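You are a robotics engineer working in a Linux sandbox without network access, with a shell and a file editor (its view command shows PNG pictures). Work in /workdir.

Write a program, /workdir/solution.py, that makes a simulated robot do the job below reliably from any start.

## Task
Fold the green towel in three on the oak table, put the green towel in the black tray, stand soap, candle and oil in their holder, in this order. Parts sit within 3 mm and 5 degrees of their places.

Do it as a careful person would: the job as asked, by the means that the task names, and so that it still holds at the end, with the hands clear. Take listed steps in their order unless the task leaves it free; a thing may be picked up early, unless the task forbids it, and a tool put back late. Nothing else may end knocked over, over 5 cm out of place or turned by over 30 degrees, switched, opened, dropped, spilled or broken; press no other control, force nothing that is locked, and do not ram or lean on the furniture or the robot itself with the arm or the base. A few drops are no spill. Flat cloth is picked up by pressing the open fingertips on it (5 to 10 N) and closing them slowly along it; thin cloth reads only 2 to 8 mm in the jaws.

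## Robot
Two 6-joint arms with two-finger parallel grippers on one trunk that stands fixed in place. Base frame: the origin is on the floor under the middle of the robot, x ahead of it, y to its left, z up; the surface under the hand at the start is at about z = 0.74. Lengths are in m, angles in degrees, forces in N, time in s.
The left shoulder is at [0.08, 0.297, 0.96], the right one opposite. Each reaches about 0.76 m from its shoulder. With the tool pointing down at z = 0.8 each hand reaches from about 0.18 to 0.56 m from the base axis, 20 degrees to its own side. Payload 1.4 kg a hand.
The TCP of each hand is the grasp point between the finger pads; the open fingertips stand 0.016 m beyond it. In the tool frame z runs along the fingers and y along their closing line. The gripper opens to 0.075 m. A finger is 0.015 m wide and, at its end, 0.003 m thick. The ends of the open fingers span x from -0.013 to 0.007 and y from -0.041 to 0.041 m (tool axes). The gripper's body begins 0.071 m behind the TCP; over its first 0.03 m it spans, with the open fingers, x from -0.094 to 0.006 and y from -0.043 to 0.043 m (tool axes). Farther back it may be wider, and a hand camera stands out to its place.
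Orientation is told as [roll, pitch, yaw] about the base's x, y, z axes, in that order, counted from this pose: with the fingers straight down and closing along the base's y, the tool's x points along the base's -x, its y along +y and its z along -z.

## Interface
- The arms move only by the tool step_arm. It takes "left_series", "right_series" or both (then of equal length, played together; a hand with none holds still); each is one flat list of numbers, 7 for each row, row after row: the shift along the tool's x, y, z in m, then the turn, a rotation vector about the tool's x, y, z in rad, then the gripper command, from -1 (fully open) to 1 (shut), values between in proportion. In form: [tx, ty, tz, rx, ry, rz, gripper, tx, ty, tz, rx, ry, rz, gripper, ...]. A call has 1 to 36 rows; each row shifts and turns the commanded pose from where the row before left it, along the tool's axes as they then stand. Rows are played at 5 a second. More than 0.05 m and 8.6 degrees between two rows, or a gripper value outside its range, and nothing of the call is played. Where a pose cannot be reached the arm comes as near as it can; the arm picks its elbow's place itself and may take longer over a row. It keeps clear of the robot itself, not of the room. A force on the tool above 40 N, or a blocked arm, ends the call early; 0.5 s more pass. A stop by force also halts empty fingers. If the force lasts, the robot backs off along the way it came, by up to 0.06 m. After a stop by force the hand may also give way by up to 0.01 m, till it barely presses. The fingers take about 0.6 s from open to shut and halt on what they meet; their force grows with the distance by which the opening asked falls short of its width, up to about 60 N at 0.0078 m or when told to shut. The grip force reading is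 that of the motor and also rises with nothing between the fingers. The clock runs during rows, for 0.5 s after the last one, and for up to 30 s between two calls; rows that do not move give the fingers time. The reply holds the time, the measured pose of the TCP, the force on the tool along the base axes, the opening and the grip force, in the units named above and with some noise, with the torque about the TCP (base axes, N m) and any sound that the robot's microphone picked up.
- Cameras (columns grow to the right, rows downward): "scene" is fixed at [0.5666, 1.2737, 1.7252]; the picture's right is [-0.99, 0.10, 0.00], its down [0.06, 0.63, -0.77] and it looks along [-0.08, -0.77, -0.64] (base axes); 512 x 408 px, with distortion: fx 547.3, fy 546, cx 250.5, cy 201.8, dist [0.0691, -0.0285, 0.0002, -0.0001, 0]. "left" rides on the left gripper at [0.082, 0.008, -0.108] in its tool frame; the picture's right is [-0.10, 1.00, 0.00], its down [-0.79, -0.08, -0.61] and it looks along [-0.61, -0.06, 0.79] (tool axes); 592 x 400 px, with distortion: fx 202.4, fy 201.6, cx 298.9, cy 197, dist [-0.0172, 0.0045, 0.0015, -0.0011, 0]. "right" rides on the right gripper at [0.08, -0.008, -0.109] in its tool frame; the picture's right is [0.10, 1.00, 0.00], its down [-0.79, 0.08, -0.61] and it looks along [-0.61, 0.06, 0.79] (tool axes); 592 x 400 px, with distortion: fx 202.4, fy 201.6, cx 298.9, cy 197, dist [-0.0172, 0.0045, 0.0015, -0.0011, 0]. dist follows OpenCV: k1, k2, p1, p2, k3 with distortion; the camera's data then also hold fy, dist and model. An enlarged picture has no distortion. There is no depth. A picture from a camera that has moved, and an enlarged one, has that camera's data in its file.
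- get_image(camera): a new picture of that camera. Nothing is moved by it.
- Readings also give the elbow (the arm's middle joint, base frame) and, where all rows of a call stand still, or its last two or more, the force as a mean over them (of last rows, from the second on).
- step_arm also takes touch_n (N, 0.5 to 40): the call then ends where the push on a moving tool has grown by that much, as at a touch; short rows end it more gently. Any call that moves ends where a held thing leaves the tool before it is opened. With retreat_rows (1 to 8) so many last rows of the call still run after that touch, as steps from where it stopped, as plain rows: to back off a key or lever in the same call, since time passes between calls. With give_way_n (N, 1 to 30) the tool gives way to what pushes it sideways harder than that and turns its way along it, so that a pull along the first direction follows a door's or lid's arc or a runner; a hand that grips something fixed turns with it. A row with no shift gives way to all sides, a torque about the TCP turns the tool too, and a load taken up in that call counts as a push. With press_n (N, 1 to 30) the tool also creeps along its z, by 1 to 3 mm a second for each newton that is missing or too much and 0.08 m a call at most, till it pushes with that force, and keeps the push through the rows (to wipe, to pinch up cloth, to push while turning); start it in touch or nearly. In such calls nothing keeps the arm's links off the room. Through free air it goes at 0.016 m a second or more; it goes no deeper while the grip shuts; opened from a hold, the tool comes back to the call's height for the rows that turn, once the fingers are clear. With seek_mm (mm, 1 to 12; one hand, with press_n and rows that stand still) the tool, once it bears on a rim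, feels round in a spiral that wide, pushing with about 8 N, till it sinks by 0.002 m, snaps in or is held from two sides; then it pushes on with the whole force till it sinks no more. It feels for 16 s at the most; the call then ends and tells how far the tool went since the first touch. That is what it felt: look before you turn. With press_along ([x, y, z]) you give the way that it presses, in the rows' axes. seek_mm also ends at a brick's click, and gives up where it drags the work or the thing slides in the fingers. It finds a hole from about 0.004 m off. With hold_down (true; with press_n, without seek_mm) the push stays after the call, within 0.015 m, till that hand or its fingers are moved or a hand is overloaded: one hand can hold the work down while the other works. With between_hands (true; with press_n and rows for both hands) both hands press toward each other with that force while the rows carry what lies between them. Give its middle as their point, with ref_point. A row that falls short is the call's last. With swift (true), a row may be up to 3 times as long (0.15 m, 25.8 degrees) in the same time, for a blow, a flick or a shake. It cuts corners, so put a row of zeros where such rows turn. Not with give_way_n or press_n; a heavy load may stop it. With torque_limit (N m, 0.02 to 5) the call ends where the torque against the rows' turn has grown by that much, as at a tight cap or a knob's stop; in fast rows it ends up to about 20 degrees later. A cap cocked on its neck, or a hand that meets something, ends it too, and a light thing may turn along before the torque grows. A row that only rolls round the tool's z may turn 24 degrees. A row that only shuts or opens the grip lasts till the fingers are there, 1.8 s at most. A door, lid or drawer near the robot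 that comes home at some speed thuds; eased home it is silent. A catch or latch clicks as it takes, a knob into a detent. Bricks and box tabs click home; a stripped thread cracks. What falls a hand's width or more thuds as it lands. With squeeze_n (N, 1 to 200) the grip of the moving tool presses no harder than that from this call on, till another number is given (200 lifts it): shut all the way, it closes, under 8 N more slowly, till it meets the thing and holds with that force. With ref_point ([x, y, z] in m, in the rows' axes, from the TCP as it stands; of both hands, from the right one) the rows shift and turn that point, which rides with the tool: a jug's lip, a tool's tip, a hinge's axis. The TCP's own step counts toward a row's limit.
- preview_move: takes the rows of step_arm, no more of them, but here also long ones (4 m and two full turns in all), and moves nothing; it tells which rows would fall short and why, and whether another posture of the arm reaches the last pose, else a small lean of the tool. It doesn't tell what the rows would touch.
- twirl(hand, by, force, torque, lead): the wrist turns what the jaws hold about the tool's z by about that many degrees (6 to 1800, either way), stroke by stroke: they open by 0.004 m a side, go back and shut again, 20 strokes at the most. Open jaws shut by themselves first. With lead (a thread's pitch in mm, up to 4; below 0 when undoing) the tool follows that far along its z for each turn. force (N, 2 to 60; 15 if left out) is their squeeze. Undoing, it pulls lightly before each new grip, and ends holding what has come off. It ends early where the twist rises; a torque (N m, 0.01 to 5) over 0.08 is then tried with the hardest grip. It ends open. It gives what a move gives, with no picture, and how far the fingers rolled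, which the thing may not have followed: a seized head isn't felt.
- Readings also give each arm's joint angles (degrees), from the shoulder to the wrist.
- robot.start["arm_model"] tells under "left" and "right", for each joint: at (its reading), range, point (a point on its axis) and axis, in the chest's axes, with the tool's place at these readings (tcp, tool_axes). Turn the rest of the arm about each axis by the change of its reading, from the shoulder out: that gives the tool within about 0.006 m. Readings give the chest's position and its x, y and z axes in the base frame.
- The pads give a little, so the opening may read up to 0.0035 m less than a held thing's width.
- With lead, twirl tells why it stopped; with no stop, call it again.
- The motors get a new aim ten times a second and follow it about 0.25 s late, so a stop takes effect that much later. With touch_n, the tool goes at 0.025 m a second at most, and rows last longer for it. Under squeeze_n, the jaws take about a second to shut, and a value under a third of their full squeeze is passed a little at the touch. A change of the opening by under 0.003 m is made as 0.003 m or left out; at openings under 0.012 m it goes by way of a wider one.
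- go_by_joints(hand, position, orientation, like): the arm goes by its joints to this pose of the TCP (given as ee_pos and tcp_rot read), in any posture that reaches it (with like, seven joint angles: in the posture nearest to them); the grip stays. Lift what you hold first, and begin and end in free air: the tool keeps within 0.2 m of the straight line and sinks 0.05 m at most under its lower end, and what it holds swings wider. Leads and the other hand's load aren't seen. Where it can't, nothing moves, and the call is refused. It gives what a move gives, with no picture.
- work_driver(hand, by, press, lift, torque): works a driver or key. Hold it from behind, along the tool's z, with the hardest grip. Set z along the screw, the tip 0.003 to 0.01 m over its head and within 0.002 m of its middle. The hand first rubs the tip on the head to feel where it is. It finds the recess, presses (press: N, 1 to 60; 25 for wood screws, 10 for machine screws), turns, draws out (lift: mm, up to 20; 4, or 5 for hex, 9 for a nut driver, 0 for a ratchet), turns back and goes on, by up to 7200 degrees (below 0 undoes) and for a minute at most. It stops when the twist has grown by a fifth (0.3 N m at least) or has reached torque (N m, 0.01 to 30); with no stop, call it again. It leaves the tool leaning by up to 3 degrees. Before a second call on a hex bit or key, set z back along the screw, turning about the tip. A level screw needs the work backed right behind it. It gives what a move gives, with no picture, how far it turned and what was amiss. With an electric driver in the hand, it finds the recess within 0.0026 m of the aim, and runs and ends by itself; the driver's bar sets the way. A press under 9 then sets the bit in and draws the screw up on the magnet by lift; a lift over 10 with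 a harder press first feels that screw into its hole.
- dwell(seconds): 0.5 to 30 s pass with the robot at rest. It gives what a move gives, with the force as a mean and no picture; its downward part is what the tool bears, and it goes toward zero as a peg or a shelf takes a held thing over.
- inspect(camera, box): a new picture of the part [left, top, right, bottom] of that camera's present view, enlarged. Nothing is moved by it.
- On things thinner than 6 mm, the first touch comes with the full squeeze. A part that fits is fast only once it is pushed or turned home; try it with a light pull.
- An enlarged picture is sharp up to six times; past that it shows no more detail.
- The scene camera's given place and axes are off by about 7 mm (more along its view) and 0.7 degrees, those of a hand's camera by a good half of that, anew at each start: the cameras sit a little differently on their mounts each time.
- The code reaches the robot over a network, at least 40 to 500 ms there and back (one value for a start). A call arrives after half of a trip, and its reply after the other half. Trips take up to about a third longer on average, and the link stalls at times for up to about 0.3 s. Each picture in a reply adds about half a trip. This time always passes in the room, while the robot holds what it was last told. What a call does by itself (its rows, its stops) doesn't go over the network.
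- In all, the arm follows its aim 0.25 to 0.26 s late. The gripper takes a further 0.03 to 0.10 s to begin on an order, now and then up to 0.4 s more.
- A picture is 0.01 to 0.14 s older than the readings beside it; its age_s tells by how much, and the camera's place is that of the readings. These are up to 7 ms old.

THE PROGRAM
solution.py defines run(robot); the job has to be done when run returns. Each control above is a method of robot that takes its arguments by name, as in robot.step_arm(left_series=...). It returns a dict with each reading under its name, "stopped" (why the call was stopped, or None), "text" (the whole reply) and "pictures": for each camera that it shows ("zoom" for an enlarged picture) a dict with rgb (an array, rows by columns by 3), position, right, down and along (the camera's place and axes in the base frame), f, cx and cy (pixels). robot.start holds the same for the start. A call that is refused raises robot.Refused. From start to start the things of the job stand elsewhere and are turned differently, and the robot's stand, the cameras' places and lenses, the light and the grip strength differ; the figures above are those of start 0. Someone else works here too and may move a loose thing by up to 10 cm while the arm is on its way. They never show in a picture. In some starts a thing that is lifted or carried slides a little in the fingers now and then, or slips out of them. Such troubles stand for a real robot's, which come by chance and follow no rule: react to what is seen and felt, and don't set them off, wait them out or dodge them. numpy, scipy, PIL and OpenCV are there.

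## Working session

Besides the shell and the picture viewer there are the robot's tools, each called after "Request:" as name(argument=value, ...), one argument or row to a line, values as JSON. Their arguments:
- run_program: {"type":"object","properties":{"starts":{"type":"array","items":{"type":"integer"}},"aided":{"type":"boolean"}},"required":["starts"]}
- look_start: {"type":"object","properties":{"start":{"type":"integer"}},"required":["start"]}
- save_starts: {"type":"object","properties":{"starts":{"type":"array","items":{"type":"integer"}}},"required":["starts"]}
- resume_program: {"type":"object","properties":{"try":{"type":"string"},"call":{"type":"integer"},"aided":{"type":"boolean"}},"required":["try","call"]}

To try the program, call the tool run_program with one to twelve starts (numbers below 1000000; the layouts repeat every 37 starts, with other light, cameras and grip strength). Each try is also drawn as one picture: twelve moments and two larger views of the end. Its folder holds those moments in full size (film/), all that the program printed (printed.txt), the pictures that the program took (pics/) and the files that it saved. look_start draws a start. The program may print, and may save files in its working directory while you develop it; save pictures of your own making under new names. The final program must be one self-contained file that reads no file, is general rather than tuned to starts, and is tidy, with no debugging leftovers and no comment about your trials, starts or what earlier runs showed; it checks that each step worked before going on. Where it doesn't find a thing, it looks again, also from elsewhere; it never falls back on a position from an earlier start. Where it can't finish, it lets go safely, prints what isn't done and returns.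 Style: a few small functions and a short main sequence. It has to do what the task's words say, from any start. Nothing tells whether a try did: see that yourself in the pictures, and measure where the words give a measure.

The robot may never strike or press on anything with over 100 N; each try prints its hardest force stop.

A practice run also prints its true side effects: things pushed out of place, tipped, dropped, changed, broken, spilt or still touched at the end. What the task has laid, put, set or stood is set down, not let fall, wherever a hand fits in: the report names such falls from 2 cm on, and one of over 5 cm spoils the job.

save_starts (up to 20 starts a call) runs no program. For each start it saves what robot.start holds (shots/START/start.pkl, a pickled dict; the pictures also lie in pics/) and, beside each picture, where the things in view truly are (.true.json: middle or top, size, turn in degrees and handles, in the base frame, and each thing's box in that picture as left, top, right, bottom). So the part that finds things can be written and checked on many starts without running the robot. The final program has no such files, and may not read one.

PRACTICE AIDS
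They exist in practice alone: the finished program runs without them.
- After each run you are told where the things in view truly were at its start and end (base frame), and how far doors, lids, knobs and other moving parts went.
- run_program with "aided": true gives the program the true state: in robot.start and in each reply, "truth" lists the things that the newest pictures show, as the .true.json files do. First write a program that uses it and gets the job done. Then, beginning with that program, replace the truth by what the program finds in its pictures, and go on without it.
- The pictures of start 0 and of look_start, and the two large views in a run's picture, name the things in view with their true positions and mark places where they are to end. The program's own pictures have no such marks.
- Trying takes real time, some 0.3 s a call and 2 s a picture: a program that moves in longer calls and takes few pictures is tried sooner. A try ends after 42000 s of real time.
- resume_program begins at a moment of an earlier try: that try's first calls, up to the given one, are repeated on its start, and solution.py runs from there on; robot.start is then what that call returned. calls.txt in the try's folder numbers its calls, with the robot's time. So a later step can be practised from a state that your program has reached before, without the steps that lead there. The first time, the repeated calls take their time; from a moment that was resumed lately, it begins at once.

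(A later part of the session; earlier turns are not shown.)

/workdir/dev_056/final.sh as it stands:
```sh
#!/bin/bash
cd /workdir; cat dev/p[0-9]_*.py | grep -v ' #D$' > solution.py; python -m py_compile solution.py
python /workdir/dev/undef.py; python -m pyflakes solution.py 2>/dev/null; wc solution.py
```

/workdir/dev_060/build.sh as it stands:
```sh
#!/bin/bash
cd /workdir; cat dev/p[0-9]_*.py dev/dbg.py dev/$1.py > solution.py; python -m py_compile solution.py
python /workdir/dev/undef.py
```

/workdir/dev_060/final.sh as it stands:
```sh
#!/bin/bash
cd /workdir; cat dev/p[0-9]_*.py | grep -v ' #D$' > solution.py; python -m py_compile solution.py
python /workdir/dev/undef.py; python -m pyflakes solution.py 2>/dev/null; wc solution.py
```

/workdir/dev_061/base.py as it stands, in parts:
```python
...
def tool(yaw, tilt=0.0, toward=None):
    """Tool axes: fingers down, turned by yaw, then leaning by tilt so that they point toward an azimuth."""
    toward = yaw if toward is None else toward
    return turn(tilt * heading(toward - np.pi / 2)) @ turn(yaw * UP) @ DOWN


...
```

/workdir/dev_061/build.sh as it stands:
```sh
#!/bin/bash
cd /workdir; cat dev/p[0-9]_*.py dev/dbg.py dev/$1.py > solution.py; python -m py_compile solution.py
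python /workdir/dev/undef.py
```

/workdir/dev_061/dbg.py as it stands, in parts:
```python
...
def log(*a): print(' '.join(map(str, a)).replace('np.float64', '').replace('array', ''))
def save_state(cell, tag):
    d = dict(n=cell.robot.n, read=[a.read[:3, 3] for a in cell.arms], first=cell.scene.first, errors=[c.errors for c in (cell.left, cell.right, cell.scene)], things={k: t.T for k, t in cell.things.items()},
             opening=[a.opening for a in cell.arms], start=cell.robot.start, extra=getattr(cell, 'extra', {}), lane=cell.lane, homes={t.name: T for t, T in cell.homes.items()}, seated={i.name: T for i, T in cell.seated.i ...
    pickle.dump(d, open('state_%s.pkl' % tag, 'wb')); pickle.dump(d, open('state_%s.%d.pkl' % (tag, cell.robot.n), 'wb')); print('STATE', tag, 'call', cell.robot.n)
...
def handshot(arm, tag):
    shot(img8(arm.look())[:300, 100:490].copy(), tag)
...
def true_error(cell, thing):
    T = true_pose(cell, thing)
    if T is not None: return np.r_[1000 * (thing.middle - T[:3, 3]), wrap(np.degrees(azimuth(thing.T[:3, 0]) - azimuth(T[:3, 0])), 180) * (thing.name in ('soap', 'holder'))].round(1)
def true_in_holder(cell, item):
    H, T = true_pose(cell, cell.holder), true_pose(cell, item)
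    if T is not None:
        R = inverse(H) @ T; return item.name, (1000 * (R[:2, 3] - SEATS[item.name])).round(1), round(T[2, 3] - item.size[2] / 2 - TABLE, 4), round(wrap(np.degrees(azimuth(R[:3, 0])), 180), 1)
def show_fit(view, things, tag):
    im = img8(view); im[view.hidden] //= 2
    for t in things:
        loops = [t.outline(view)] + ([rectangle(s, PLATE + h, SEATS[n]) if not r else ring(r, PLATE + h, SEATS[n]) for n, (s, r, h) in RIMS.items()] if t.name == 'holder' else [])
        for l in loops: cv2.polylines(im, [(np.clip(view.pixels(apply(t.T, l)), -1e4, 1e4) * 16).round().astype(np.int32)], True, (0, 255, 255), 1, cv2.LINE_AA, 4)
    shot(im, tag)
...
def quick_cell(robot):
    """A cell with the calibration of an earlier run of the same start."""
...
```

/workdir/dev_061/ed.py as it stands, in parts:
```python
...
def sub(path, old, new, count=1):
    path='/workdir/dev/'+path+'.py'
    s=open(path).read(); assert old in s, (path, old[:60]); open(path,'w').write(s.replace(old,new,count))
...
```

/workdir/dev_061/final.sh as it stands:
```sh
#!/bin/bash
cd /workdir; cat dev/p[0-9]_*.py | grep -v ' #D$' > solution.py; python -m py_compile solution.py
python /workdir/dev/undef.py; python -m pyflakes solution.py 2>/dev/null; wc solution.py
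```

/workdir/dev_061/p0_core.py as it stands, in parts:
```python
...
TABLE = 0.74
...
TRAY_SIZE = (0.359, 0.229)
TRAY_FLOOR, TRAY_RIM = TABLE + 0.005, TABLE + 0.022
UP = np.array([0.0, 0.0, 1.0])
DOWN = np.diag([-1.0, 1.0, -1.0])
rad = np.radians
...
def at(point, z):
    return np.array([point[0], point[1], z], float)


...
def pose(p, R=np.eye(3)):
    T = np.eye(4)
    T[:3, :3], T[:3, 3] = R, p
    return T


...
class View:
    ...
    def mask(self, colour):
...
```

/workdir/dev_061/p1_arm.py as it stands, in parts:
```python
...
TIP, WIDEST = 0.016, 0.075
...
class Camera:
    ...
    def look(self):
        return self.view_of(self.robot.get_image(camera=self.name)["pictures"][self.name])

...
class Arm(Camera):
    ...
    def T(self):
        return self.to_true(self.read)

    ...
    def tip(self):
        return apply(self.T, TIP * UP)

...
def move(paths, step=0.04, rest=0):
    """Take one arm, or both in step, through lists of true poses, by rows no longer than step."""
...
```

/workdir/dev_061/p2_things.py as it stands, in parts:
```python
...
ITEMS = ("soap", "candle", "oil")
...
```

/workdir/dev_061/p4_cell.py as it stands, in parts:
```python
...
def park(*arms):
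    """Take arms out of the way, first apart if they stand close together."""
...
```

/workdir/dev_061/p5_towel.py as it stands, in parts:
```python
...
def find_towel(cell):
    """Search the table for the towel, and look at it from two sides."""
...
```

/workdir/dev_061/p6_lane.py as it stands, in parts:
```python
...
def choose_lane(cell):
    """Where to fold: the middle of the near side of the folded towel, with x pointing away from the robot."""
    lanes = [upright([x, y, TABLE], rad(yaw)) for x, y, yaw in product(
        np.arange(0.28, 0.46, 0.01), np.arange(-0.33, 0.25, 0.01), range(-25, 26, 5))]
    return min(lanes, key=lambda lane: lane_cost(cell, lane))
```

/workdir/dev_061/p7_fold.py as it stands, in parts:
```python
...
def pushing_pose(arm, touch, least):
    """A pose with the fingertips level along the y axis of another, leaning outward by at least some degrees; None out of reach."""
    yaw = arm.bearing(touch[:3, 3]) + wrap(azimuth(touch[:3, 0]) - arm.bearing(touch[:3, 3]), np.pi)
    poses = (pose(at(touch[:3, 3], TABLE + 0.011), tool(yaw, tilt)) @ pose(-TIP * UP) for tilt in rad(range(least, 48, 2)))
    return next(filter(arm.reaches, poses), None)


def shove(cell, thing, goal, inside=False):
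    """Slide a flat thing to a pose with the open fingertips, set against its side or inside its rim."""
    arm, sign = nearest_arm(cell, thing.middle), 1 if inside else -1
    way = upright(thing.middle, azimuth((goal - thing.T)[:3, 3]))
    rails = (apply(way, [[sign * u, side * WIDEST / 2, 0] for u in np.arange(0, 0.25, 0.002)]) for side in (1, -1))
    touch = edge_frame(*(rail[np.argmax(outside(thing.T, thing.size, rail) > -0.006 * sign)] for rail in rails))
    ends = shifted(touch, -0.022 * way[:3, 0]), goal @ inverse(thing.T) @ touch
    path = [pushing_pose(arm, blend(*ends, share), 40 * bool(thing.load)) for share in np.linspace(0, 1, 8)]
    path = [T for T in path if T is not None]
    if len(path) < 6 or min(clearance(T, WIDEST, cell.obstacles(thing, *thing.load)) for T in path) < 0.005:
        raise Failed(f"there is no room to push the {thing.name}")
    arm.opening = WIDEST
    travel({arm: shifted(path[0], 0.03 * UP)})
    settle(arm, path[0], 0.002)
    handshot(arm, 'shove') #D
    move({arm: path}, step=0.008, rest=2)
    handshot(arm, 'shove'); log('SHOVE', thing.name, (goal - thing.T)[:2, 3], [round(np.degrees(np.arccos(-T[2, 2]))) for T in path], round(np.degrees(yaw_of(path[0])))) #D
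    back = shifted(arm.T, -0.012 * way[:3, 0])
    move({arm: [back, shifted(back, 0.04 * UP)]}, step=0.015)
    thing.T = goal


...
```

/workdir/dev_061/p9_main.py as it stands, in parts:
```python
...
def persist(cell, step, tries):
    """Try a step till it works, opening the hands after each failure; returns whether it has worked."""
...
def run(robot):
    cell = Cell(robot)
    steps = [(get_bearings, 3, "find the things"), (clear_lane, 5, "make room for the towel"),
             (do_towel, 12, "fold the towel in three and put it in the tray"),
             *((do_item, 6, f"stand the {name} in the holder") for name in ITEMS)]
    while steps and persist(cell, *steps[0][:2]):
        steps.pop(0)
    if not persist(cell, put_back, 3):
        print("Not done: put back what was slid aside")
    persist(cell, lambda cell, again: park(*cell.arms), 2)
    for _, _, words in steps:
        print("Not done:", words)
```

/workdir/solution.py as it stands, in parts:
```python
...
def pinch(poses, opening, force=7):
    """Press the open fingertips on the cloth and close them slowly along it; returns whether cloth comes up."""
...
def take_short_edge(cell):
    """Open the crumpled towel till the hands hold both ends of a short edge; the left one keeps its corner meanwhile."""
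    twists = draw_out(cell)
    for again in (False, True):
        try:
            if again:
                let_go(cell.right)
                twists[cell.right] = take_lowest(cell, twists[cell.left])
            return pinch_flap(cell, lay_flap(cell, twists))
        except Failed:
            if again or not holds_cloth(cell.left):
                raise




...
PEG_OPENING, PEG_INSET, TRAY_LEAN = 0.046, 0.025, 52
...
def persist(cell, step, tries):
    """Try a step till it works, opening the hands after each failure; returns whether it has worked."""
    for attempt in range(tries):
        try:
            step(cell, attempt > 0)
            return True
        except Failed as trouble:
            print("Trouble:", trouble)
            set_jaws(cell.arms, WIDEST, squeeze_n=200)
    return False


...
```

```bash
cd /workdir/dev; cat ed.py; python - <<'EOF'
from ed import *
sub('p0_core', "TRAY_FLOOR, TRAY_RIM = TABLE + 0.005, TABLE + 0.022\n", "")
sub('p7_fold', """    move({arm: path}, step=0.008, rest=2)
    handshot(arm, 'shove'); log""", """    for T in path[1:]:
        move({arm: [T]}, step=0.008, rest=1)
        log('STROKE', round(1000 * (arm.tip[2] - TABLE), 1), round(np.degrees(np.arccos(-arm.T[2, 2])) - np.degrees(np.arccos(-T[2, 2])), 1), (1000 * (arm.T - T)[:2, 3]).round(1)) #D
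    handshot(arm, 'shove'); log""")
EOF
cat > x25.py <<'EOF'
def experiment(robot):
    cell = quick_cell(robot)
    plan = find_towel(cell)
    cell.lane, cell.heap = choose_lane(cell), plan.grid[::6, ::6][plan.mask[::6, ::6]] + 0.04 * UP
    while len(cell.seated) < 3 and persist(cell, do_item, 5): pass
    save_state(cell, 'filled'); persist(cell, put_back, 3)
    park(*cell.arms); cell.scene.look()
    log('RESULT', [true_in_holder(cell, cell.things[n]) for n in ITEMS])
EOF
grep -n "def quick_cell" -A22 dbg.py | cut -c1-180; grep -n "def save_state" -A22 dbg.py | cut -c1-180; ./build.sh x25
```

```text
import re
def sub(path, old, new, count=1):
    path='/workdir/dev/'+path+'.py'
    s=open(path).read(); assert old in s, (path, old[:60]); open(path,'w').write(s.replace(old,new,count))
def redef(path, name, new):
    path='/workdir/dev/'+path+'.py'
    s=open(path).read(); m=re.search(r'^def %s\(.*?\n(?=\n\n|\Z)'%name, s, re.S|re.M); assert m,name
    open(path,'w').write(s[:m.start()]+new.strip('\n')+'\n'+s[m.end():] if new else s[:m.start()]+s[m.end()+2:])
140:def quick_cell(robot):
141-    """A cell with the calibration of an earlier run of the same start."""
142-    import glob
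143-    cell = Cell(robot); cell.extra = {}; print('START', start_number(robot))
144-    for f in sorted(glob.glob('/workdir/runs/*/state_cal.pkl'), reverse=True):
145-        try: d = pickle.load(open(f, 'rb'))
146-        except Exception: continue
147-        if 'first' in d and np.allclose(d['first'], cell.scene.first) and len(d['errors'][0]) == len(cell.left.errors):
148-            for c, e in zip((cell.left, cell.right, cell.scene), d['errors']): c.errors = e
149-            for k, T in d['things'].items(): cell.things[k].T = T
150-            cell.extra = d['extra']; break
151-    else:
152-        persist(cell, get_bearings, 3)
153-        if 'truth' in robot.start: report_things(cell)
154-    cell.left.wall = cell.right.wall = cell.table.T @ pose([TABLE_SIZE[0] / 2, 0, 0]); log('TABLE', cell.table.T[:2, 3], round(np.degrees(azimuth(cell.table.T[:3, 0])), 1))
155-    save_state(cell, 'cal')
156-    return cell
157-def hang_shot(cell, holder, tag):
158-    arm = holder.other; ims = []
159-    for place in ([0.3, 0.28 * arm.side, holder.tip[2] - 0.17], [0.58, 0.25 * arm.side, holder.tip[2] - 0.17]):
160-        place = np.array(place); toward = azimuth(holder.tip - place)
161-        T = max((pose(place, tool(toward + rad(d), rad(t))) for d in (0, 10, -10, 20, -20) for t in (105, 95)), key=lambda T: min(arm.slack(T), 3))
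162-        try: move({arm: arm.arc(T)}, rest=1)
24:def save_state(cell, tag):
25-    d = dict(n=cell.robot.n, read=[a.read[:3, 3] for a in cell.arms], first=cell.scene.first, errors=[c.errors for c in (cell.left, cell.right, cell.scene)], things={k: t.T for 
26-             opening=[a.opening for a in cell.arms], start=cell.robot.start, extra=getattr(cell, 'extra', {}), lane=cell.lane, homes={t.name: T for t, T in cell.homes.items()}, 
27-    pickle.dump(d, open('state_%s.pkl' % tag, 'wb')); pickle.dump(d, open('state_%s.%d.pkl' % (tag, cell.robot.n), 'wb')); print('STATE', tag, 'call', cell.robot.n)
28-def load_state(robot, tag):
29-    """Find the saved state that belongs to this resumed moment."""
30-    import glob
31-    now = robot.start
32-    for f in sorted(glob.glob('/workdir/runs/*/state_%s.*pkl' % tag), reverse=True):
33-        d = pickle.load(open(f, 'rb'))
34-        if 'read' not in d or max(norm(p - now[a + '_ee_pos']) for p, a in zip(d['read'], ('left', 'right'))) > 0.004: continue
35-        print('loaded', f)
36-        robot.start = d['start']; cell = Cell(robot); robot.n = d['n']
37-        for c, e in zip((cell.left, cell.right, cell.scene), d['errors']): c.errors = e
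38-        for k, T in d['things'].items(): cell.things[k].T = T
39-        cell.homes = {cell.things[n]: T for n, T in d.get('homes', {}).items()}
40-        for a, o in zip(cell.arms, d['opening']): a.take(now); a.opening = o
41-        cell.extra, cell.lane = d['extra'], d.get('lane'); cell.seated.update({cell.things[n]: T for n, T in d.get('seated', {}).items()})
42-        cell.left.wall = cell.right.wall = cell.table.T @ pose([TABLE_SIZE[0] / 2, 0, 0])
43-        return cell
44-def truth(cell, name):
45-    return cell.robot.truth.get(NAMES[name])
46-def mine(cell, p):
```

Request:
run_program(
  starts=[2006,8,82,156,193,415],
  aided=true,
)

```text
start 2006: the program ran to its end; ended at 476 s after 306 calls; force stops 0; side effects: none; picture: runs/063_start2006/film.png
truly, at the start (base frame, m): green towel middle [0.514, -0.101, 0.768], its own corners [[0.476, 0.019, 0.748], [0.55, -0.053, 0.743], [0.563, -0.237, 0.743], [0.589, -0.06, 0.743]], 19% lying open; oak table top [0.534, -0.152, 0.74], turned 45.0 degrees; guest tray top [0.209, -0.346, 0.745], turned -117.0 degrees; stone holder middle [0.771, 0.251, 0.755], turned 135.0 degrees; guest soap middle [0.642, 0.251, 0.77], turned 148.0 degrees; votive candle middle [0.506, 0.114, 0.767], turned -49.0 degrees; bath oil middle [0.453, 0.194, 0.782], turned 94.0 degrees; black tray middle [0.209, -0.346, 0.751], turned -117.0 degrees
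truly, at the end (base frame, m): green towel middle [0.514, -0.101, 0.768], its own corners [[0.476, 0.019, 0.748], [0.55, -0.053, 0.743], [0.563, -0.237, 0.743], [0.589, -0.06, 0.743]], 19% lying open; guest tray top [0.209, -0.346, 0.745], turned -117.0 degrees; stone holder middle [0.766, 0.257, 0.755], turned 134.0 degrees; guest soap middle [0.74, 0.233, 0.786], turned 134.0 degrees; votive candle middle [0.799, 0.251, 0.783], turned -49.0 degrees; bath oil middle [0.757, 0.294, 0.798], turned 138.0 degrees; black tray middle [0.209, -0.346, 0.751], turned -117.0 degrees

start 8: the program ran to its end; ended at 440 s after 237 calls; force stops 0; side effects: none; picture: runs/063_start8/film.png
truly, at the start (base frame, m): green towel middle [0.514, -0.101, 0.768], its own corners [[0.476, 0.019, 0.748], [0.55, -0.053, 0.743], [0.563, -0.238, 0.743], [0.589, -0.06, 0.743]], 19% lying open; oak table top [0.534, -0.152, 0.74], turned 45.0 degrees; guest tray top [0.209, -0.346, 0.745], turned -117.0 degrees; stone holder middle [0.771, 0.251, 0.755], turned 135.0 degrees; guest soap middle [0.642, 0.251, 0.77], turned 148.0 degrees; votive candle middle [0.506, 0.114, 0.767], turned -49.0 degrees; bath oil middle [0.453, 0.194, 0.782], turned 94.0 degrees; black tray middle [0.209, -0.346, 0.751], turned -117.0 degrees
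truly, at the end (base frame, m): green towel middle [0.514, -0.101, 0.768], its own corners [[0.476, 0.019, 0.748], [0.55, -0.053, 0.743], [0.563, -0.238, 0.743], [0.589, -0.06, 0.743]], 19% lying open; guest tray top [0.209, -0.346, 0.745], turned -117.0 degrees; stone holder middle [0.77, 0.252, 0.755], turned 133.0 degrees; guest soap middle [0.745, 0.228, 0.786], turned 133.0 degrees; votive candle middle [0.803, 0.246, 0.783], turned -34.0 degrees; bath oil middle [0.762, 0.29, 0.798], turned 126.0 degrees; black tray middle [0.209, -0.346, 0.751], turned -117.0 degrees

start 82: the program ran to its end; ended at 296 s after 179 calls; force stops 0; side effects: none; picture: runs/063_start82/film.png
truly, at the start (base frame, m): green towel middle [0.514, -0.101, 0.768], its own corners [[0.476, 0.019, 0.748], [0.55, -0.053, 0.743], [0.563, -0.238, 0.743], [0.589, -0.06, 0.743]], 19% lying open; oak table top [0.534, -0.152, 0.74], turned 45.0 degrees; guest tray top [0.209, -0.346, 0.745], turned -117.0 degrees; stone holder middle [0.771, 0.251, 0.755], turned 135.0 degrees; guest soap middle [0.642, 0.251, 0.77], turned 148.0 degrees; votive candle middle [0.506, 0.114, 0.767], turned -49.0 degrees; bath oil middle [0.453, 0.194, 0.782], turned 94.0 degrees; black tray middle [0.209, -0.346, 0.751], turned -117.0 degrees
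truly, at the end (base frame, m): green towel middle [0.514, -0.101, 0.768], its own corners [[0.476, 0.019, 0.748], [0.55, -0.053, 0.743], [0.563, -0.238, 0.743], [0.589, -0.06, 0.743]], 19% lying open; guest tray top [0.209, -0.346, 0.745], turned -117.0 degrees; stone holder middle [0.746, 0.256, 0.755], turned 136.0 degrees; guest soap middle [0.722, 0.231, 0.786], turned 136.0 degrees; votive candle middle [0.78, 0.251, 0.783], turned -32.0 degrees; bath oil middle [0.736, 0.294, 0.798], turned 123.0 degrees; black tray middle [0.209, -0.346, 0.751], turned -117.0 degrees

start 156: the program ran to its end; ended at 479 s after 251 calls; force stops 0; side effects: none; picture: runs/063_start156/film.png
truly, at the start (base frame, m): green towel middle [0.514, -0.101, 0.768], its own corners [[0.476, 0.019, 0.748], [0.55, -0.053, 0.743], [0.563, -0.238, 0.743], [0.589, -0.06, 0.743]], 19% lying open; oak table top [0.534, -0.152, 0.74], turned 45.0 degrees; guest tray top [0.209, -0.346, 0.745], turned -117.0 degrees; stone holder middle [0.771, 0.251, 0.755], turned 135.0 degrees; guest soap middle [0.642, 0.251, 0.77], turned 148.0 degrees; votive candle middle [0.506, 0.114, 0.767], turned -49.0 degrees; bath oil middle [0.453, 0.194, 0.782], turned 94.0 degrees; black tray middle [0.209, -0.346, 0.751], turned -117.0 degrees
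truly, at the end (base frame, m): green towel middle [0.514, -0.101, 0.768], its own corners [[0.476, 0.019, 0.748], [0.55, -0.053, 0.743], [0.563, -0.238, 0.743], [0.589, -0.06, 0.743]], 19% lying open; guest tray top [0.209, -0.346, 0.745], turned -117.0 degrees; stone holder middle [0.771, 0.256, 0.755], turned 139.0 degrees; guest soap middle [0.461, 0.101, 0.77], turned 146.0 degrees; votive candle middle [0.506, 0.114, 0.767], turned -49.0 degrees; bath oil middle [0.453, 0.194, 0.782], turned 94.0 degrees; black tray middle [0.209, -0.346, 0.751], turned -117.0 degrees

start 193: the program ran to its end; ended at 532 s after 339 calls; force stops 0; side effects: none; picture: runs/063_start193/film.png
truly, at the start (base frame, m): green towel middle [0.514, -0.101, 0.768], its own corners [[0.476, 0.019, 0.748], [0.55, -0.053, 0.743], [0.563, -0.238, 0.743], [0.589, -0.06, 0.743]], 19% lying open; oak table top [0.534, -0.152, 0.74], turned 45.0 degrees; guest tray top [0.209, -0.346, 0.745], turned -117.0 degrees; stone holder middle [0.771, 0.251, 0.755], turned 135.0 degrees; guest soap middle [0.642, 0.251, 0.77], turned 148.0 degrees; votive candle middle [0.506, 0.114, 0.767], turned -49.0 degrees; bath oil middle [0.453, 0.194, 0.782], turned 94.0 degrees; black tray middle [0.209, -0.346, 0.751], turned -117.0 degrees
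truly, at the end (base frame, m): green towel middle [0.514, -0.101, 0.768], its own corners [[0.476, 0.019, 0.748], [0.55, -0.053, 0.743], [0.563, -0.238, 0.743], [0.589, -0.06, 0.743]], 19% lying open; guest tray top [0.209, -0.346, 0.745], turned -117.0 degrees; stone holder middle [0.769, 0.259, 0.755], turned 138.0 degrees; guest soap middle [0.745, 0.233, 0.786], turned 137.0 degrees; votive candle middle [0.802, 0.255, 0.783], turned 8.0 degrees; bath oil middle [0.758, 0.295, 0.798], turned 124.0 degrees; black tray middle [0.209, -0.346, 0.751], turned -117.0 degrees

start 415: the program ran to its end; ended at 267 s after 135 calls; force stops 0; side effects: none; picture: runs/063_start415/film.png
truly, at the start (base frame, m): green towel middle [0.514, -0.101, 0.768], its own corners [[0.476, 0.019, 0.748], [0.55, -0.053, 0.743], [0.563, -0.237, 0.743], [0.589, -0.06, 0.743]], 19% lying open; oak table top [0.534, -0.152, 0.74], turned 45.0 degrees; guest tray top [0.209, -0.346, 0.745], turned -117.0 degrees; stone holder middle [0.771, 0.251, 0.755], turned 135.0 degrees; guest soap middle [0.642, 0.251, 0.77], turned 148.0 degrees; votive candle middle [0.506, 0.114, 0.767], turned -49.0 degrees; bath oil middle [0.453, 0.194, 0.782], turned 94.0 degrees; black tray middle [0.209, -0.346, 0.751], turned -117.0 degrees
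truly, at the end (base frame, m): green towel middle [0.514, -0.101, 0.768], its own corners [[0.476, 0.019, 0.748], [0.55, -0.053, 0.743], [0.563, -0.237, 0.743], [0.589, -0.06, 0.743]], 19% lying open; guest tray top [0.209, -0.346, 0.745], turned -117.0 degrees; stone holder middle [0.757, 0.258, 0.755], turned 135.0 degrees; guest soap middle [0.732, 0.234, 0.786], turned 135.0 degrees; votive candle middle [0.791, 0.252, 0.783], turned -51.0 degrees; bath oil middle [0.748, 0.295, 0.798], turned 124.0 degrees; black tray middle [0.209, -0.346, 0.751], turned -117.0 degrees
```

```bash
cd /workdir; cp solution_061.py solution.py; for s in 2006 8 82 193 415; do echo == $s; grep -h "STROKE\|FAILED\|SHOVE\|AWAY" runs/063_start$s/log.txt | cut -c1-170; done; echo; cut -c1-170 runs/063_start156/log.txt | grep -v "^find" | head -70
```

```text
== 2006
FAILED the candle has slid in the fingers ['do_item', 'stand_in_holder']
FAILED the candle has slid in the fingers ['do_item', 'stand_in_holder']
FAILED a move was stopped: stopped in row 5 (left hand): the held thing left the tool; the commanded pose is now the measured one ['do_item', 'stand_in_holder', 'bring', 
FAILED a move was stopped: stopped in row 5 (left hand): the held thing left the tool; the commanded pose is now the measured one ['do_item', 'stand_in_holder', 'bring', 
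AWAY holder [-0.11   0.013] 3.5317406324953446 [ 0.2 -0.4  0.   0.5]
STROKE 11.0 0.2 [ 0.8 -0.2]
STROKE 4.9 -2.5 [-10.3   1.3]
STROKE 6.4 -2.3 [-7.7  0.4]
STROKE 12.2 0.6 [2.1 0.5]
STROKE 18.4 1.3 [5.6 1.2]
STROKE 17.8 0.9 [2.4 2.9]
STROKE 16.8 1.2 [5.3 1.6]
SHOVE holder [ 0.11  -0.013] [40, 40, 40, 40, 40, 40, 40, 44] 3
AWAY holder [-0.005  0.006] 0.6124092881508677 [ 0.5 -0.2  0.   0.4]
== 8
FAILED a move was stopped: stopped in row 6 (left hand): the held thing left the tool; the commanded pose is now the measured one ['do_item', 'draw_holder_near', 'move']
FAILED the holder has not come along ['do_item', 'draw_holder_near']
AWAY holder [-0.118  0.011] 9.97774378835706 [ 1.  -0.7  0.  -0.7]
STROKE 12.2 0.2 [-0.4 -0.4]
STROKE 12.5 -1.4 [-4.7  0.3]
STROKE 14.1 0.9 [2.5 0.5]
STROKE 13.0 0.4 [1.1 2.1]
STROKE 12.9 0.1 [2.5 0.5]
STROKE 12.0 -0.5 [-3.   1.3]
STROKE 11.6 1.4 [ 5.7 -0. ]
SHOVE holder [ 0.118 -0.011] [40, 40, 40, 40, 40, 40, 40, 46] 8
AWAY holder [-0.001  0.002] 1.7665628866876246 [ 0.9 -0.7  0.  -0.4]
== 82
FAILED the holder has not come along ['do_item', 'draw_holder_near']
AWAY holder [-0.123  0.01 ] 13.145172422150669 [-0.6 -0.3  0.   0.1]
STROKE 9.9 -0.0 [-0.2  0.3]
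STROKE 10.5 -1.0 [-4.3 -0.9]
STROKE 14.0 0.1 [-0.   1.7]
STROKE 13.6 0.6 [1.9 3. ]
STROKE 12.7 -0.4 [-2.1  2.4]
STROKE 12.1 0.7 [2.8 0.1]
SHOVE holder [ 0.123 -0.01 ] [40, 40, 40, 40, 40, 40, 42] 10
AWAY holder [-0.025  0.006] -1.251025111482678 [-0.1  0.7  0.   0.5]
== 193
FAILED the holder has not come along ['do_item', 'draw_holder_near']
FAILED the soap has slid in the fingers ['do_item', 'stand_in_holder']
FAILED the soap has slid in the fingers ['do_item', 'stand_in_holder']
FAILED a move was stopped: stopped in row 6 (left hand): the held thing left the tool; the commanded pose is now the measured one ['do_item', 'stand_in_holder', 'bring', 
FAILED the candle is not where it was ['do_item', 'stand_in_holder', 'pick']
AWAY holder [-0.119  0.013] 11.349771610738697 [ 1.3 -0.4  0.  -0. ]
STROKE 9.7 0.2 [ 0.1 -0.5]
STROKE 6.1 -2.3 [-9.1 -0.2]
STROKE 7.6 -1.6 [-6.9  1.6]
STROKE 10.1 -0.2 [-1.5  2.2]
STROKE 16.0 0.5 [1.7 1.4]
STROKE 19.3 2.1 [6.9 2.2]
STROKE 19.2 1.0 [6.2 1.1]
SHOVE holder [ 0.119 -0.013] [40, 40, 40, 40, 40, 40, 40, 46] 7
AWAY holder [-0.002  0.007] -2.4677624685045414 [ 1.7 -1.1  0.  -0.2]
== 415
AWAY holder [-0.111  0.011] 3.327996463791037 [ 0.8  0.5  0.  -0.4]
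STROKE 10.5 0.2 [ 1.8 -0.4]
STROKE 4.8 -3.1 [-11.1   0.7]
STROKE 5.5 -1.9 [-7.7  1.5]
STROKE 14.1 0.6 [ 1.6 -0.1]
STROKE 18.1 1.5 [5.3 1.2]
STROKE 16.8 0.5 [1.6 2.6]
STROKE 20.1 3.0 [12.9 -5.8]
SHOVE holder [ 0.111 -0.011] [40, 40, 40, 40, 40, 40, 40, 44] 3
AWAY holder [-0.013  0.007] -0.07456077490051617 [ 1.3 -0.1  0.   0. ]

START 740006
TABLE [ 0.54  -0.158] -45.7
STATE cal call 0
  #1 t=4/2 L16 [0.016 0.546 1.03 ] w75.0 F[ 0 -1 -2] R16 [ 0.023 -0.559  1.033] w75.0 F[ 0 -3  3]    
  #3 t=9/5 R19 [ 0.468 -0.185  1.024] w75.0 F[2 1 1]    
  #7 t=16/12 R18 [ 0.02  -0.56   1.034] w75.0 F[ 0 -3  2]    
SURVEY [ 1.   1.2  0.  -0.3]
STRAIN 10.72
ASIDE soap left [0.638 0.243] [0.4  0.08] tilt 35
  #13 t=37/51 L24 [0.643 0.253 0.855] w75.0 F[0 1 2]    
pick 1.0 [0.4 0.1]
  #16 t=39/53 L4 [0.644 0.251 0.789] w43.0 F[-6  0  1]    
  #17 t=40/54 L2 [0.645 0.249 0.783] w43.0 F[-3  0  1]    
  #18 t=43/55 L3 [0.645 0.249 0.783] w17.6 F[ 4 -1  2] {'squeeze_n': 30}   
  #19 t=44/56 L2 [0.644 0.249 0.793] w17.6 F[ 0  0 -2]    
  #20 t=49/60 L19 [0.41  0.081 0.805] w17.6 F[-4  1 -1]    
  #21 t=55/65 L22 [0.415 0.079 0.782] w17.6 F[-2  2  8] {'press_n': 3, 'press_along': [0.56882036227019, -0.0005278304719353096, 0.8224616202971435]}   
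  #22 t=57/67 L3 [0.415 0.079 0.783] w29.6 F[0 1 1] {'squeeze_n': 200}   
  #23 t=59/68 L4 [0.414 0.08  0.848] w29.6 F[ 0  0 -3]    
  #24 t=63/70 L15 [0.753 0.289 0.828] w51.6 F[-5  0  2]    
holder 0.85 [-1.6  0.1  2.2] left true [-0.6  1.3  2.2 -0.5]
  #27 t=65/73 L3 [0.749 0.287 0.784] w51.6 F[-8  0  2]    
  #28 t=67/73 L2 [0.749 0.287 0.778] w51.6 F[-4  0  1]    
  #29 t=68/74 L2 [0.751 0.287 0.779] w51.6 F[-4  0  2]    
  #30 t=70/75 L3 [0.751 0.287 0.778] w39.8 F[-3  0  1] {'squeeze_n': 30}   
  #32 t=75/80 L17 [0.638 0.305 0.776] w39.8 F[4 0 0]    
  #33 t=76/81 L3 [0.638 0.305 0.775] w51.8 F[ 1  0 -1] {'squeeze_n': 200}   
  #34 t=78/82 L4 [0.635 0.304 0.844] w51.8 F[-1  0 -3]    
  #35 t=83/84 L21 [0.017 0.549 1.031] w51.8 F[ 0 -3 -2]    
DRAWN [-0.13   0.011] [0.021 0.002] 22.21260028953336 2.41
Trouble: the holder has not come along
FAILED the holder has not come along ['do_item', 'draw_holder_near']
  #38 t=87/89 L4 [0.017 0.548 1.031] w74.9 F[0 1 1] R4 [ 0.02  -0.559  1.034] w75.0 F[ 0 -2  2] {'squeeze_n': 200}   
STATE fail call 38
  #43 t=94/93 L20 [0.397 0.09  0.942] w74.9 F[-5  4 -2]    
examine soap 1.34 [0. 0. 1.] [-0.1 -0.   0.  -0.4]
  #47 t=102/100 L19 [0.015 0.547 1.033] w74.9 F[ 1 -1 -3]    
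  #52 t=109/104 L20 [0.488 0.117 0.94 ] w74.9 F[ 2 -1  0]    
examine candle 1.47 [0. 0. 1.] [0.6 0.2 0.5 0. ]
  #56 t=117/111 L19 [0.017 0.548 1.034] w74.9 F[-1  2  3]    
  #61 t=123/115 L18 [0.465 0.191 0.939] w74.9 F[-4  2  0]    
examine oil 1.2 [0. 0. 1.] [-0.3 -0.3  0.  -0. ]
  #65 t=130/121 L17 [0.012 0.544 1.032] w74.9 F[ 1 -2 -2]    
SURVEY [ 0.1  1.3  0.  -0. ]
STRAIN 10.72
  #68 t=140/130 L23 [0.648 0.3   0.83 ] w51.8 F[-4  0  0]    
holder 0.86 [0.1 0.8 1.4] left true [ 0.3  2.1  1.4 -0.1]
  #71 t=143/132 L3 [0.649 0.3   0.785] w51.8 F[1 0 1]    
  #72 t=144/132 L2 [0.647 0.299 0.777] w51.8 F[6 0 0]    
  #73 t=145/133 L2 [0.649 0.298 0.781] w51.8 F[ 9  1 -2]    
  #74 t=147/134 L2 [0.646 0.299 0.778] w51.8 F[ 6  0 -1]    
  #75 t=148/134 L2 [0.649 0.301 0.782] w51.8 F[-5  0 -1]    
  #76 t=150/136 L3 [0.649 0.3   0.782] w39.8 F[-1  0  0] {'squeeze_n': 30}   
  #78 t=154/139 L12 [0.646 0.301 0.781] w40.0 F[-5  0  0]    
  #79 t=155/140 L3 [0.642 0.3   0.778] w52.0 F[3 0 0] {'squeeze_n': 200}   
  #80 t=157/141 L4 [0.642 0.302 0.848] w52.0 F[-7 -2 -2]    
  #81 t=162/143 L21 [0.015 0.549 1.03 ] w52.0 F[0 3 2]    
DRAWN [-0.13   0.011] [0.009 0.002] 9.612175802783318 1.76
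PLAN soap left tilt 45 0.018 2.34
  #84 t=170/149 L22 [0.412 0.084 0.87 ] w75.0 F[ 0 -1  1]    
pick 1.0 [0.2 0.4]
  #87 t=172/151 L4 [0.405 0.084 0.797] w43.0 F[0 0 3]    
  #88 t=174/152 L2 [0.409 0.085 0.794] w43.0 F[-1  0  2]    
  #89 t=176/153 L3 [0.408 0.085 0.794] w17.5 F[ 0 -1  0] {'squeeze_n': 30}   
  #91 t=178/155 L2 [0.408 0.087 0.807] w17.5 F[-1  0 -3]    
  #92 t=182/158 L17 [0.621 0.248 0.849] w17.5 F[-6  0 -2]    
load 0.91 4
  #94 t=184/160 L2 [0.62  0.247 0.861] w17.5 F[ 0  0 -3]    
  #95 t=188/163 L16 [0.407 0.085 0.824] w17.5 F[ 3 -1 -2]    
  #96 t=193/167 L22 [0.414 0.081 0.795] w17.5 F[-3  2  7] {'press_n': 3, 'press_along': [0.6997857398009788, 0.0008168171573379769, 0.7143523298631624]}   
```

View /workdir/runs/063_start156/film.png

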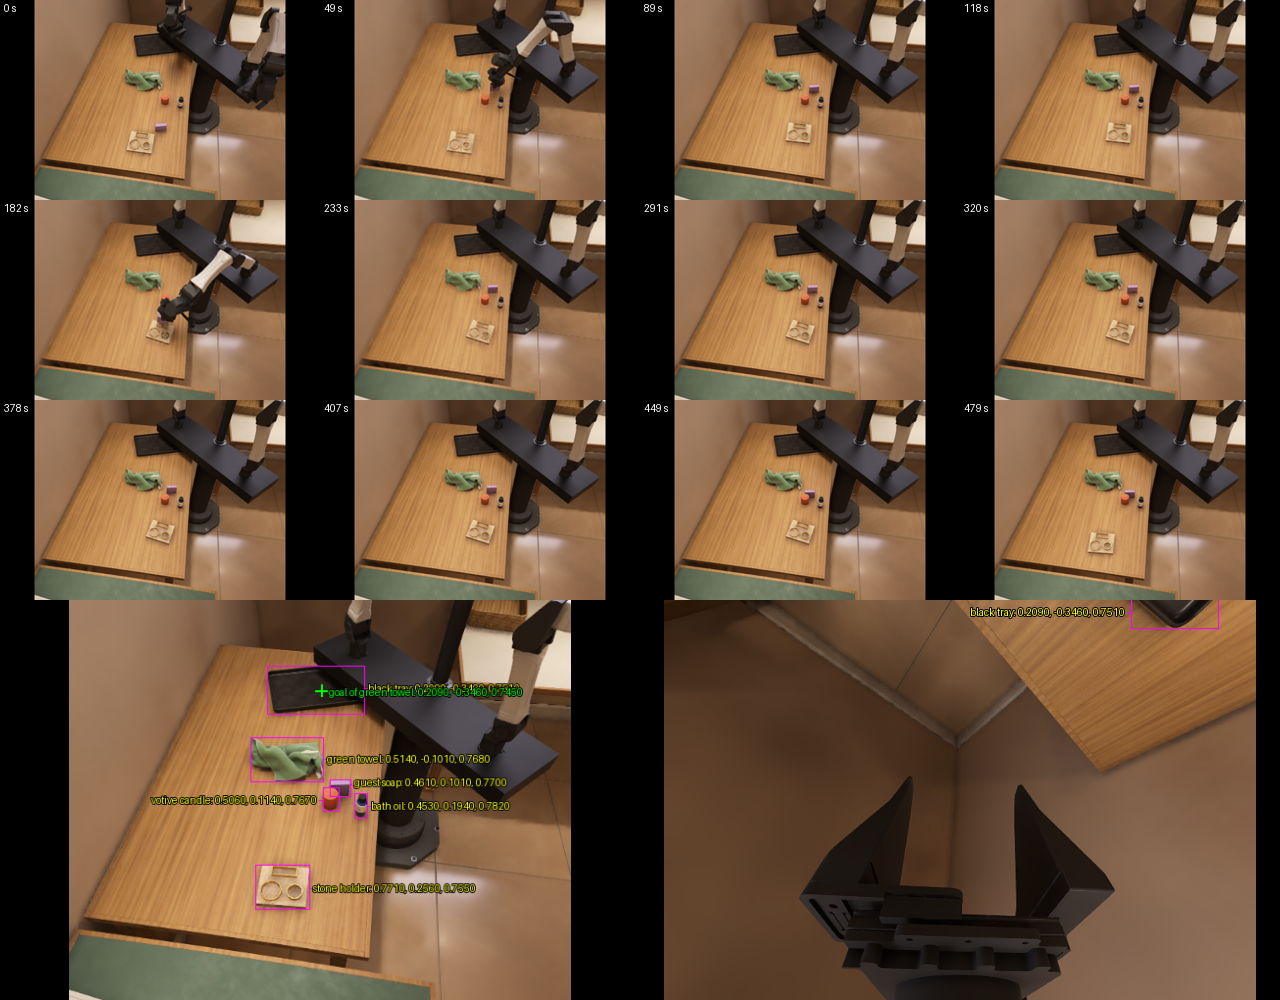

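```bash
cd /workdir; grep -h "FAILED\|^load\|PLAN\|STROKE\|DRAWN" runs/063_start156/log.txt | cut -c1-170; ls runs/063_start156 | grep held; cat dev/rows.py; for s in 2006 193; do echo == $s; grep -h "FAILED\|^load\|PLAN\|DRAWN" runs/063_start$s/log.txt | cut -c1-120; done; echo; for f in runs/0[56]*/log.txt; do l=$(grep -h "^load\|FAILED.*held thing.*bring" $f | sed 's/FAILED.*/DROP/; s/load //' | tr '\n' ';'); echo "$l" | grep -q "DROP\| [3-9];\| -[3-9];\| 1[0-9];" && echo $f $l; done
```

```text
DRAWN [-0.13   0.011] [0.021 0.002] 22.21260028953336 2.41
FAILED the holder has not come along ['do_item', 'draw_holder_near']
DRAWN [-0.13   0.011] [0.009 0.002] 9.612175802783318 1.76
PLAN soap left tilt 45 0.018 2.34
load 0.91 4
FAILED the soap has slid in the fingers ['do_item', 'stand_in_holder']
PLAN soap left tilt 45 0.018 2.26
load 0.87 10
FAILED the soap has slid in the fingers ['do_item', 'stand_in_holder']
PLAN soap left tilt 45 0.018 2.26
load 0.91 5
FAILED the soap has slid in the fingers ['do_item', 'stand_in_holder']
PLAN soap left tilt 45 0.018 2.26
FAILED a move was stopped: stopped in row 6 (left hand): the held thing left the tool; the commanded pose is now the measured one ['do_item', 'stand_in_holder', 'bring', 
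STROKE 8.3 -0.7 [-2.4  0.4]
STROKE 10.7 -2.3 [-10.1   1.3]
STROKE 9.4 -1.1 [-4.5  0.9]
STROKE 11.1 0.9 [4.9 0.7]
STROKE 10.7 -0.4 [-0.8  1.1]
STROKE 11.1 0.3 [-1.   0.2]
STROKE 11.7 0.2 [2.3 0.6]
dbg_13_held.png
dbg_21_held.png
dbg_29_held.png
import sys,glob,os,fnmatch
from PIL import Image, ImageDraw
# usage: rows.py run starts 'tags' w cols [skip] -> one row per start
run=sys.argv[1].zfill(3);pats=sys.argv[3].split(',');w=int(sys.argv[4]);cols=int(sys.argv[5]);skip=int(sys.argv[6]) if sys.argv[6:] else 0
ds=sorted(glob.glob('/workdir/runs/%s_*'%run)) if sys.argv[2]=='all' else [d for s in sys.argv[2].split(',') for d in glob.glob('/workdir/runs/%s_start%s'%(run,s))]
h=int(w*0.85);W=Image.new('RGB',(w*cols,h*len(ds)))
for r,d in enumerate(ds):
  fs=[f for f in sorted(glob.glob(d+'/dbg_*.png'),key=lambda f:int(os.path.basename(f).split('_')[1])) if any(fnmatch.fnmatch(os.path.basename(f)[4:-4].split('_',1)[1],p) for p in pats)][skip:skip+cols]
  for k,f in enumerate(fs):
    im=Image.open(f).convert('RGB');s=min(w/im.width,h/im.height);im=im.resize((int(im.width*s),int(im.height*s)),Image.LANCZOS);ImageDraw.Draw(im).text((3,3),d.split('start')[1]+' '+os.path.basename(f)[4:-4],fill=(255,255,0));W.paste(im,(w*k,h*r))
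W.save('/workdir/tmp/a.png');print(W.size)
== 2006
DRAWN [-0.13  0.01] [0.018 0.003] 16.36302953013726 2.13
PLAN soap left tilt 45 0.018 2.39
load 0.91 0
PLAN candle left tilt 45 0.046 4.11
load 0.67 6
FAILED the candle has slid in the fingers ['do_item', 'stand_in_holder']
PLAN candle left tilt 45 0.046 4.11
load 0.57 5
FAILED the candle has slid in the fingers ['do_item', 'stand_in_holder']
PLAN candle left tilt 45 0.046 4.11
load 0.75 0
PLAN oil left tilt 35 0.033 2.58
FAILED a move was stopped: stopped in row 5 (left hand): the held thing left the tool; the commanded pose is now the mea
PLAN oil left tilt 35 0.033 2.58
FAILED a move was stopped: stopped in row 5 (left hand): the held thing left the tool; the commanded pose is now the mea
PLAN oil left tilt 35 0.033 2.58
load 0.75 0
== 193
DRAWN [-0.13  0.01] [0.023 0.003] 22.185441807454193 2.49
FAILED the holder has not come along ['do_item', 'draw_holder_near']
DRAWN [-0.13  0.01] [0.01  0.003] 8.438076402488253 1.78
PLAN soap left tilt 45 0.018 2.4
load 0.84 12
FAILED the soap has slid in the fingers ['do_item', 'stand_in_holder']
PLAN soap left tilt 45 0.018 2.34
load 0.89 8
FAILED the soap has slid in the fingers ['do_item', 'stand_in_holder']
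PLAN soap left tilt 45 0.018 2.27
FAILED a move was stopped: stopped in row 6 (left hand): the held thing left the tool; the commanded pose is now the mea
PLAN soap left tilt 45 0.018 2.54
load 0.87 0
PLAN candle left tilt 45 0.046 3.34
FAILED the candle is not where it was ['do_item', 'stand_in_holder', 'pick']
PLAN candle left tilt 45 0.046 3.31
load 0.84 0
PLAN oil left tilt 35 0.033 2.42
load 0.74 0

runs/050_start306/log.txt 0.72 7;0.72 6;0.79 0;0.88 0;0.32 5;0.73 0;
runs/051_start304/log.txt 0.92 5;0.94 0;DROP;0.82 0;0.87 0;
runs/051_start45/log.txt 0.9 10;0.94 0;0.72 7;0.73 0;0.83 0;
runs/052_start156/log.txt DROP;0.93 0;0.82 -1;0.85 0;
runs/052_start304/log.txt 0.94 0;0.77 0;0.84 3;0.8 4;0.86 0;
runs/053_start304/log.txt DROP;0.92 0;0.76 0;0.85 0;
runs/054_start156/log.txt 0.9 0;DROP;0.56 1;0.74 0;
runs/054_start193/log.txt 0.9 0;0.7 -6;0.8 -1;0.66 0;
runs/054_start8/log.txt 0.92 0;0.66 -5;0.89 0;0.71 0;
runs/055_start3/log.txt 0.72 3;0.83 0;0.79 0;0.69 0;
runs/056_start412/log.txt 0.8 3;0.79 3;0.79 4;0.77 2;0.66 0;0.72 0;
runs/056_start415/log.txt DROP;0.85 7;0.87 0;0.66 0;0.56 5;0.62 0;
runs/063_start156/log.txt 0.91 4;0.87 10;0.91 5;DROP;
runs/063_start193/log.txt 0.84 12;0.89 8;DROP;0.87 0;0.84 0;0.74 0;
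runs/063_start2006/log.txt 0.91 0;0.67 6;0.57 5;0.75 0;DROP;DROP;0.75 0;
```

```bash
cd /workdir/dev; python - <<'EOF'
from ed import *
import re
sub('p7_fold', "poses = (pose(at(touch[:3, 3], TABLE + 0.011), tool(yaw, tilt)) @ pose(-TIP * UP) for tilt in rad(range(least, 48, 2)))",
 "poses = (pose(at(touch[:3, 3], TABLE + 0.011 + 0.003 * np.sin(tilt)), tool(yaw, tilt)) @ pose(-TIP * UP)\n             for tilt in rad(range(least, 48, 2)))")
sub('p7_fold', '''"""Slide a flat thing to a pose with the open fingertips, set against its side or inside its rim."""''',
 '''"""Slide a flat thing to a pose in short strokes of the open fingertips, set against its side or inside its rim."""''')
sub('p9_main', '(clear_lane, 5,', '(clear_lane, 10,')
sub('p9_main', '(do_item, 6,', '(do_item, 12,')
EOF
sed -n 245,252p p5_towel.py | cut -c1-260; sed -n 70,76p p7_fold.py | cut -c1-260; sed -n 334,339p p8_items.py | cut -c1-200; sed -n 229,234p p8_items.py | cut -c1-200; tail -c 200 p5_towel.py | od -c | tail -4; head -5 p6_*.py | od -c | head -3; sed -n 20,30p p9_main.py
```

```text
        tip = plan.corner_near(tip.point, tip.inward, within) or tip
        T = aim(inset, T)
        caught = pinch({arm: T}, opening)
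        log('P', arm.name[0], attempt, round(1000 * arm.width, 1), 't', round(np.degrees(np.arccos(-T[2, 2]))), 'w', round(np.degrees(wrap(yaw_of(T) - azimuth(tip.inward), np.pi))), grips(cell)) #D
        if caught:
            return yaw_of(T) - azimuth(tip.inward)
        set_jaws([arm], opening)
        within += 0.025
    move({arm: [arm.raised(poses[arm], CLEAR), shifted(poses[arm], 0.04 * UP)] for arm in cell.arms})
    caught = pinch(poses, PEG_OPENING)
    log('PEG', [round(1000 * a.width, 1) for a in cell.arms], round(norm(points[0] - points[1]), 3), 'tilt', [round(np.degrees(np.arccos(-T[2, 2]))) for T in poses.values()], grips(cell)) #D
    if caught:
        return widened(holds_of(poses), 0.006)
    let_go(*cell.arms)
    return None
    views.insert(0, close_view(cell, arm, item, 0.06))
    fit = fit_fallen(item, views, unit(at(item.middle - before, 0)))
    [(show_fit(v, [item], 'examine'), dump(cell, 'examine', v, item)) for v in views]; log('examine', item.name, round(fit, 2), item.T[:3, 2].round(2), true_error(cell, item)) #D
    if fit < 0.6:
        raise Failed(f"the {item.name} cannot be made out")


def is_seen(cell, camera, item):
    view = close_view(cell, camera, item)
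    show_fit(view, [item], 'placed'); log('SEATED', camera.name, round(top_shows(item, view), 2), true_in_holder(cell, item)); dump(cell, 'placed', view, item) #D
    return top_shows(item, view) > 0.6

0000240   o   t   h   (   c   e   l   l   .   l   e   f   t   )   :  \n
0000260                                                                
0000300   r   a   i   s   e  \n  \n  \n
0000310
0000000  \n  \n   #       -   -   -   -   -   -   -   -   -   -   -   -
0000020   -   -   -   -   -   -   -   -   -   -   -   -   -   -   -   -
*
    """Fold the towel, unless it still lies folded from the last try, and put it in the tray."""
    try:
        plan = find_towel(cell) if cell.folded else None
        cell.folded = cell.folded and is_folded(plan) and outside(cell.tray.T, TRAY_SIZE, plan.outline).min() > 0
        T = plan.box[0] if cell.folded else fold_towel(cell, again)
        cell.folded = True
        cell.extra['pack'] = T; save_state(cell, 'pack') #D
        draw_tray_out(cell)
        lay_in_tray(cell, lift_folded(cell, T))
        if not lies_in_tray(cell):
            raise Failed("the towel does not lie folded in the tray")
```

```bash
cd /workdir/dev; python - <<'EOF'
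from ed import *
import re
def resub(p, a, b):
    p='/workdir/dev/'+p+'.py'; s=open(p).read(); t,n=re.subn(a,b,s,count=1); assert n, (p,a); open(p,'w').write(t)
resub('p5_towel', r"        caught = pinch\(\{arm: T\}, opening\)\n        (log\('P'.*#D)\n        if caught:\n", r"        if pinch({arm: T}, opening):\n            \1\n")
resub('p7_fold', r"    caught = pinch\(poses, PEG_OPENING\)\n    (log\('PEG'.*#D)\n    if caught:\n", r"    if pinch(poses, PEG_OPENING):\n        \1\n")
resub('p8_items', r"    fit = (fit_fallen\(.*\))\n.*#D\n    if fit < 0.6:\n(.*\n)", r"    if \1 < 0.6:\n\2    [show_fit(v, [item], 'examine') for v in views]; log('examine', item.name, item.T[:3, 2].round(2), true_error(cell, item)) #D\n")
resub('p5_towel', r"\n+\Z", "\n")
sub('p9_main', "        except Failed as trouble:", "        except Exception as trouble:")
sub('p9_main', "    except Failed:\n", "    except Exception:\n")
sub('p8_items', "    except Failed:\n        if abs(arm.width", "    except Exception:\n        if abs(arm.width")
EOF
./final.sh; cd ..; diff solution_061.py solution.py; python - <<'EOF'
import ast,re,collections
src=open('/workdir/solution.py').read(); t=ast.parse(src)
words=collections.Counter(re.findall(r'\w+',src))
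for n in ast.walk(t):
    if isinstance(n,(ast.FunctionDef,ast.ClassDef)) and words[n.name]<2: print('unused def',n.name)
    if isinstance(n,ast.Name) and isinstance(n.ctx,ast.Store) and words[n.id]<2: print('unused name',n.id)
    if isinstance(n,ast.alias) and words[n.asname or n.name]<2: print('unused import',n.name)
print([m.start() for m in re.finditer(r'\n\n\n\n',src)], max(map(len,src.split('\n'))))
print([l for l in src.split('\n') if '#' in l and not l.startswith('# ---')], re.findall(r'open\(|pickle|truth|glob',src))
EOF
```

```text
  2278  13991 109429 solution.py
15d14
< TRAY_FLOOR, TRAY_RIM = TABLE + 0.005, TABLE + 0.022
1366,1367c1365
<         caught = pinch({arm: T}, opening)
<         if caught:
---
>         if pinch({arm: T}, opening):
1550,1551d1547
< 
< 
1658,1659c1654
<     caught = pinch(poses, PEG_OPENING)
<     if caught:
---
>     if pinch(poses, PEG_OPENING):
1760c1755,1756
<     poses = (pose(at(touch[:3, 3], TABLE + 0.011), tool(yaw, tilt)) @ pose(-TIP * UP) for tilt in rad(range(least, 48, 2)))
---
>     poses = (pose(at(touch[:3, 3], TABLE + 0.011 + 0.003 * np.sin(tilt)), tool(yaw, tilt)) @ pose(-TIP * UP)
>              for tilt in rad(range(least, 48, 2)))
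1765c1761
<     """Slide a flat thing to a pose with the open fingertips, set against its side or inside its rim."""
---
>     """Slide a flat thing to a pose in short strokes of the open fingertips, set against its side or inside its rim."""
1778c1774,1775
<     move({arm: path}, step=0.008, rest=2)
---
>     for T in path[1:]:
>         move({arm: [T]}, step=0.008, rest=1)
2117c2114
<     except Failed:
---
>     except Exception:
2190,2191c2187
<     fit = fit_fallen(item, views, unit(at(item.middle - before, 0)))
<     if fit < 0.6:
---
>     if fit_fallen(item, views, unit(at(item.middle - before, 0))) < 0.6:
2230c2226
<     except Failed:
---
>     except Exception:
2265c2261
<         except Failed as trouble:
---
>         except Exception as trouble:
2273c2269
<     steps = [(get_bearings, 3, "find the things"), (clear_lane, 5, "make room for the towel"),
---
>     steps = [(get_bearings, 3, "find the things"), (clear_lane, 10, "make room for the towel"),
2275c2271
<              *((do_item, 6, f"stand the {name} in the holder") for name in ITEMS)]
---
>              *((do_item, 12, f"stand the {name} in the holder") for name in ITEMS)]
[] 147
['# Ways of the fingertips, as pairs of distance along the lane or the tray, and height.'] []
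```

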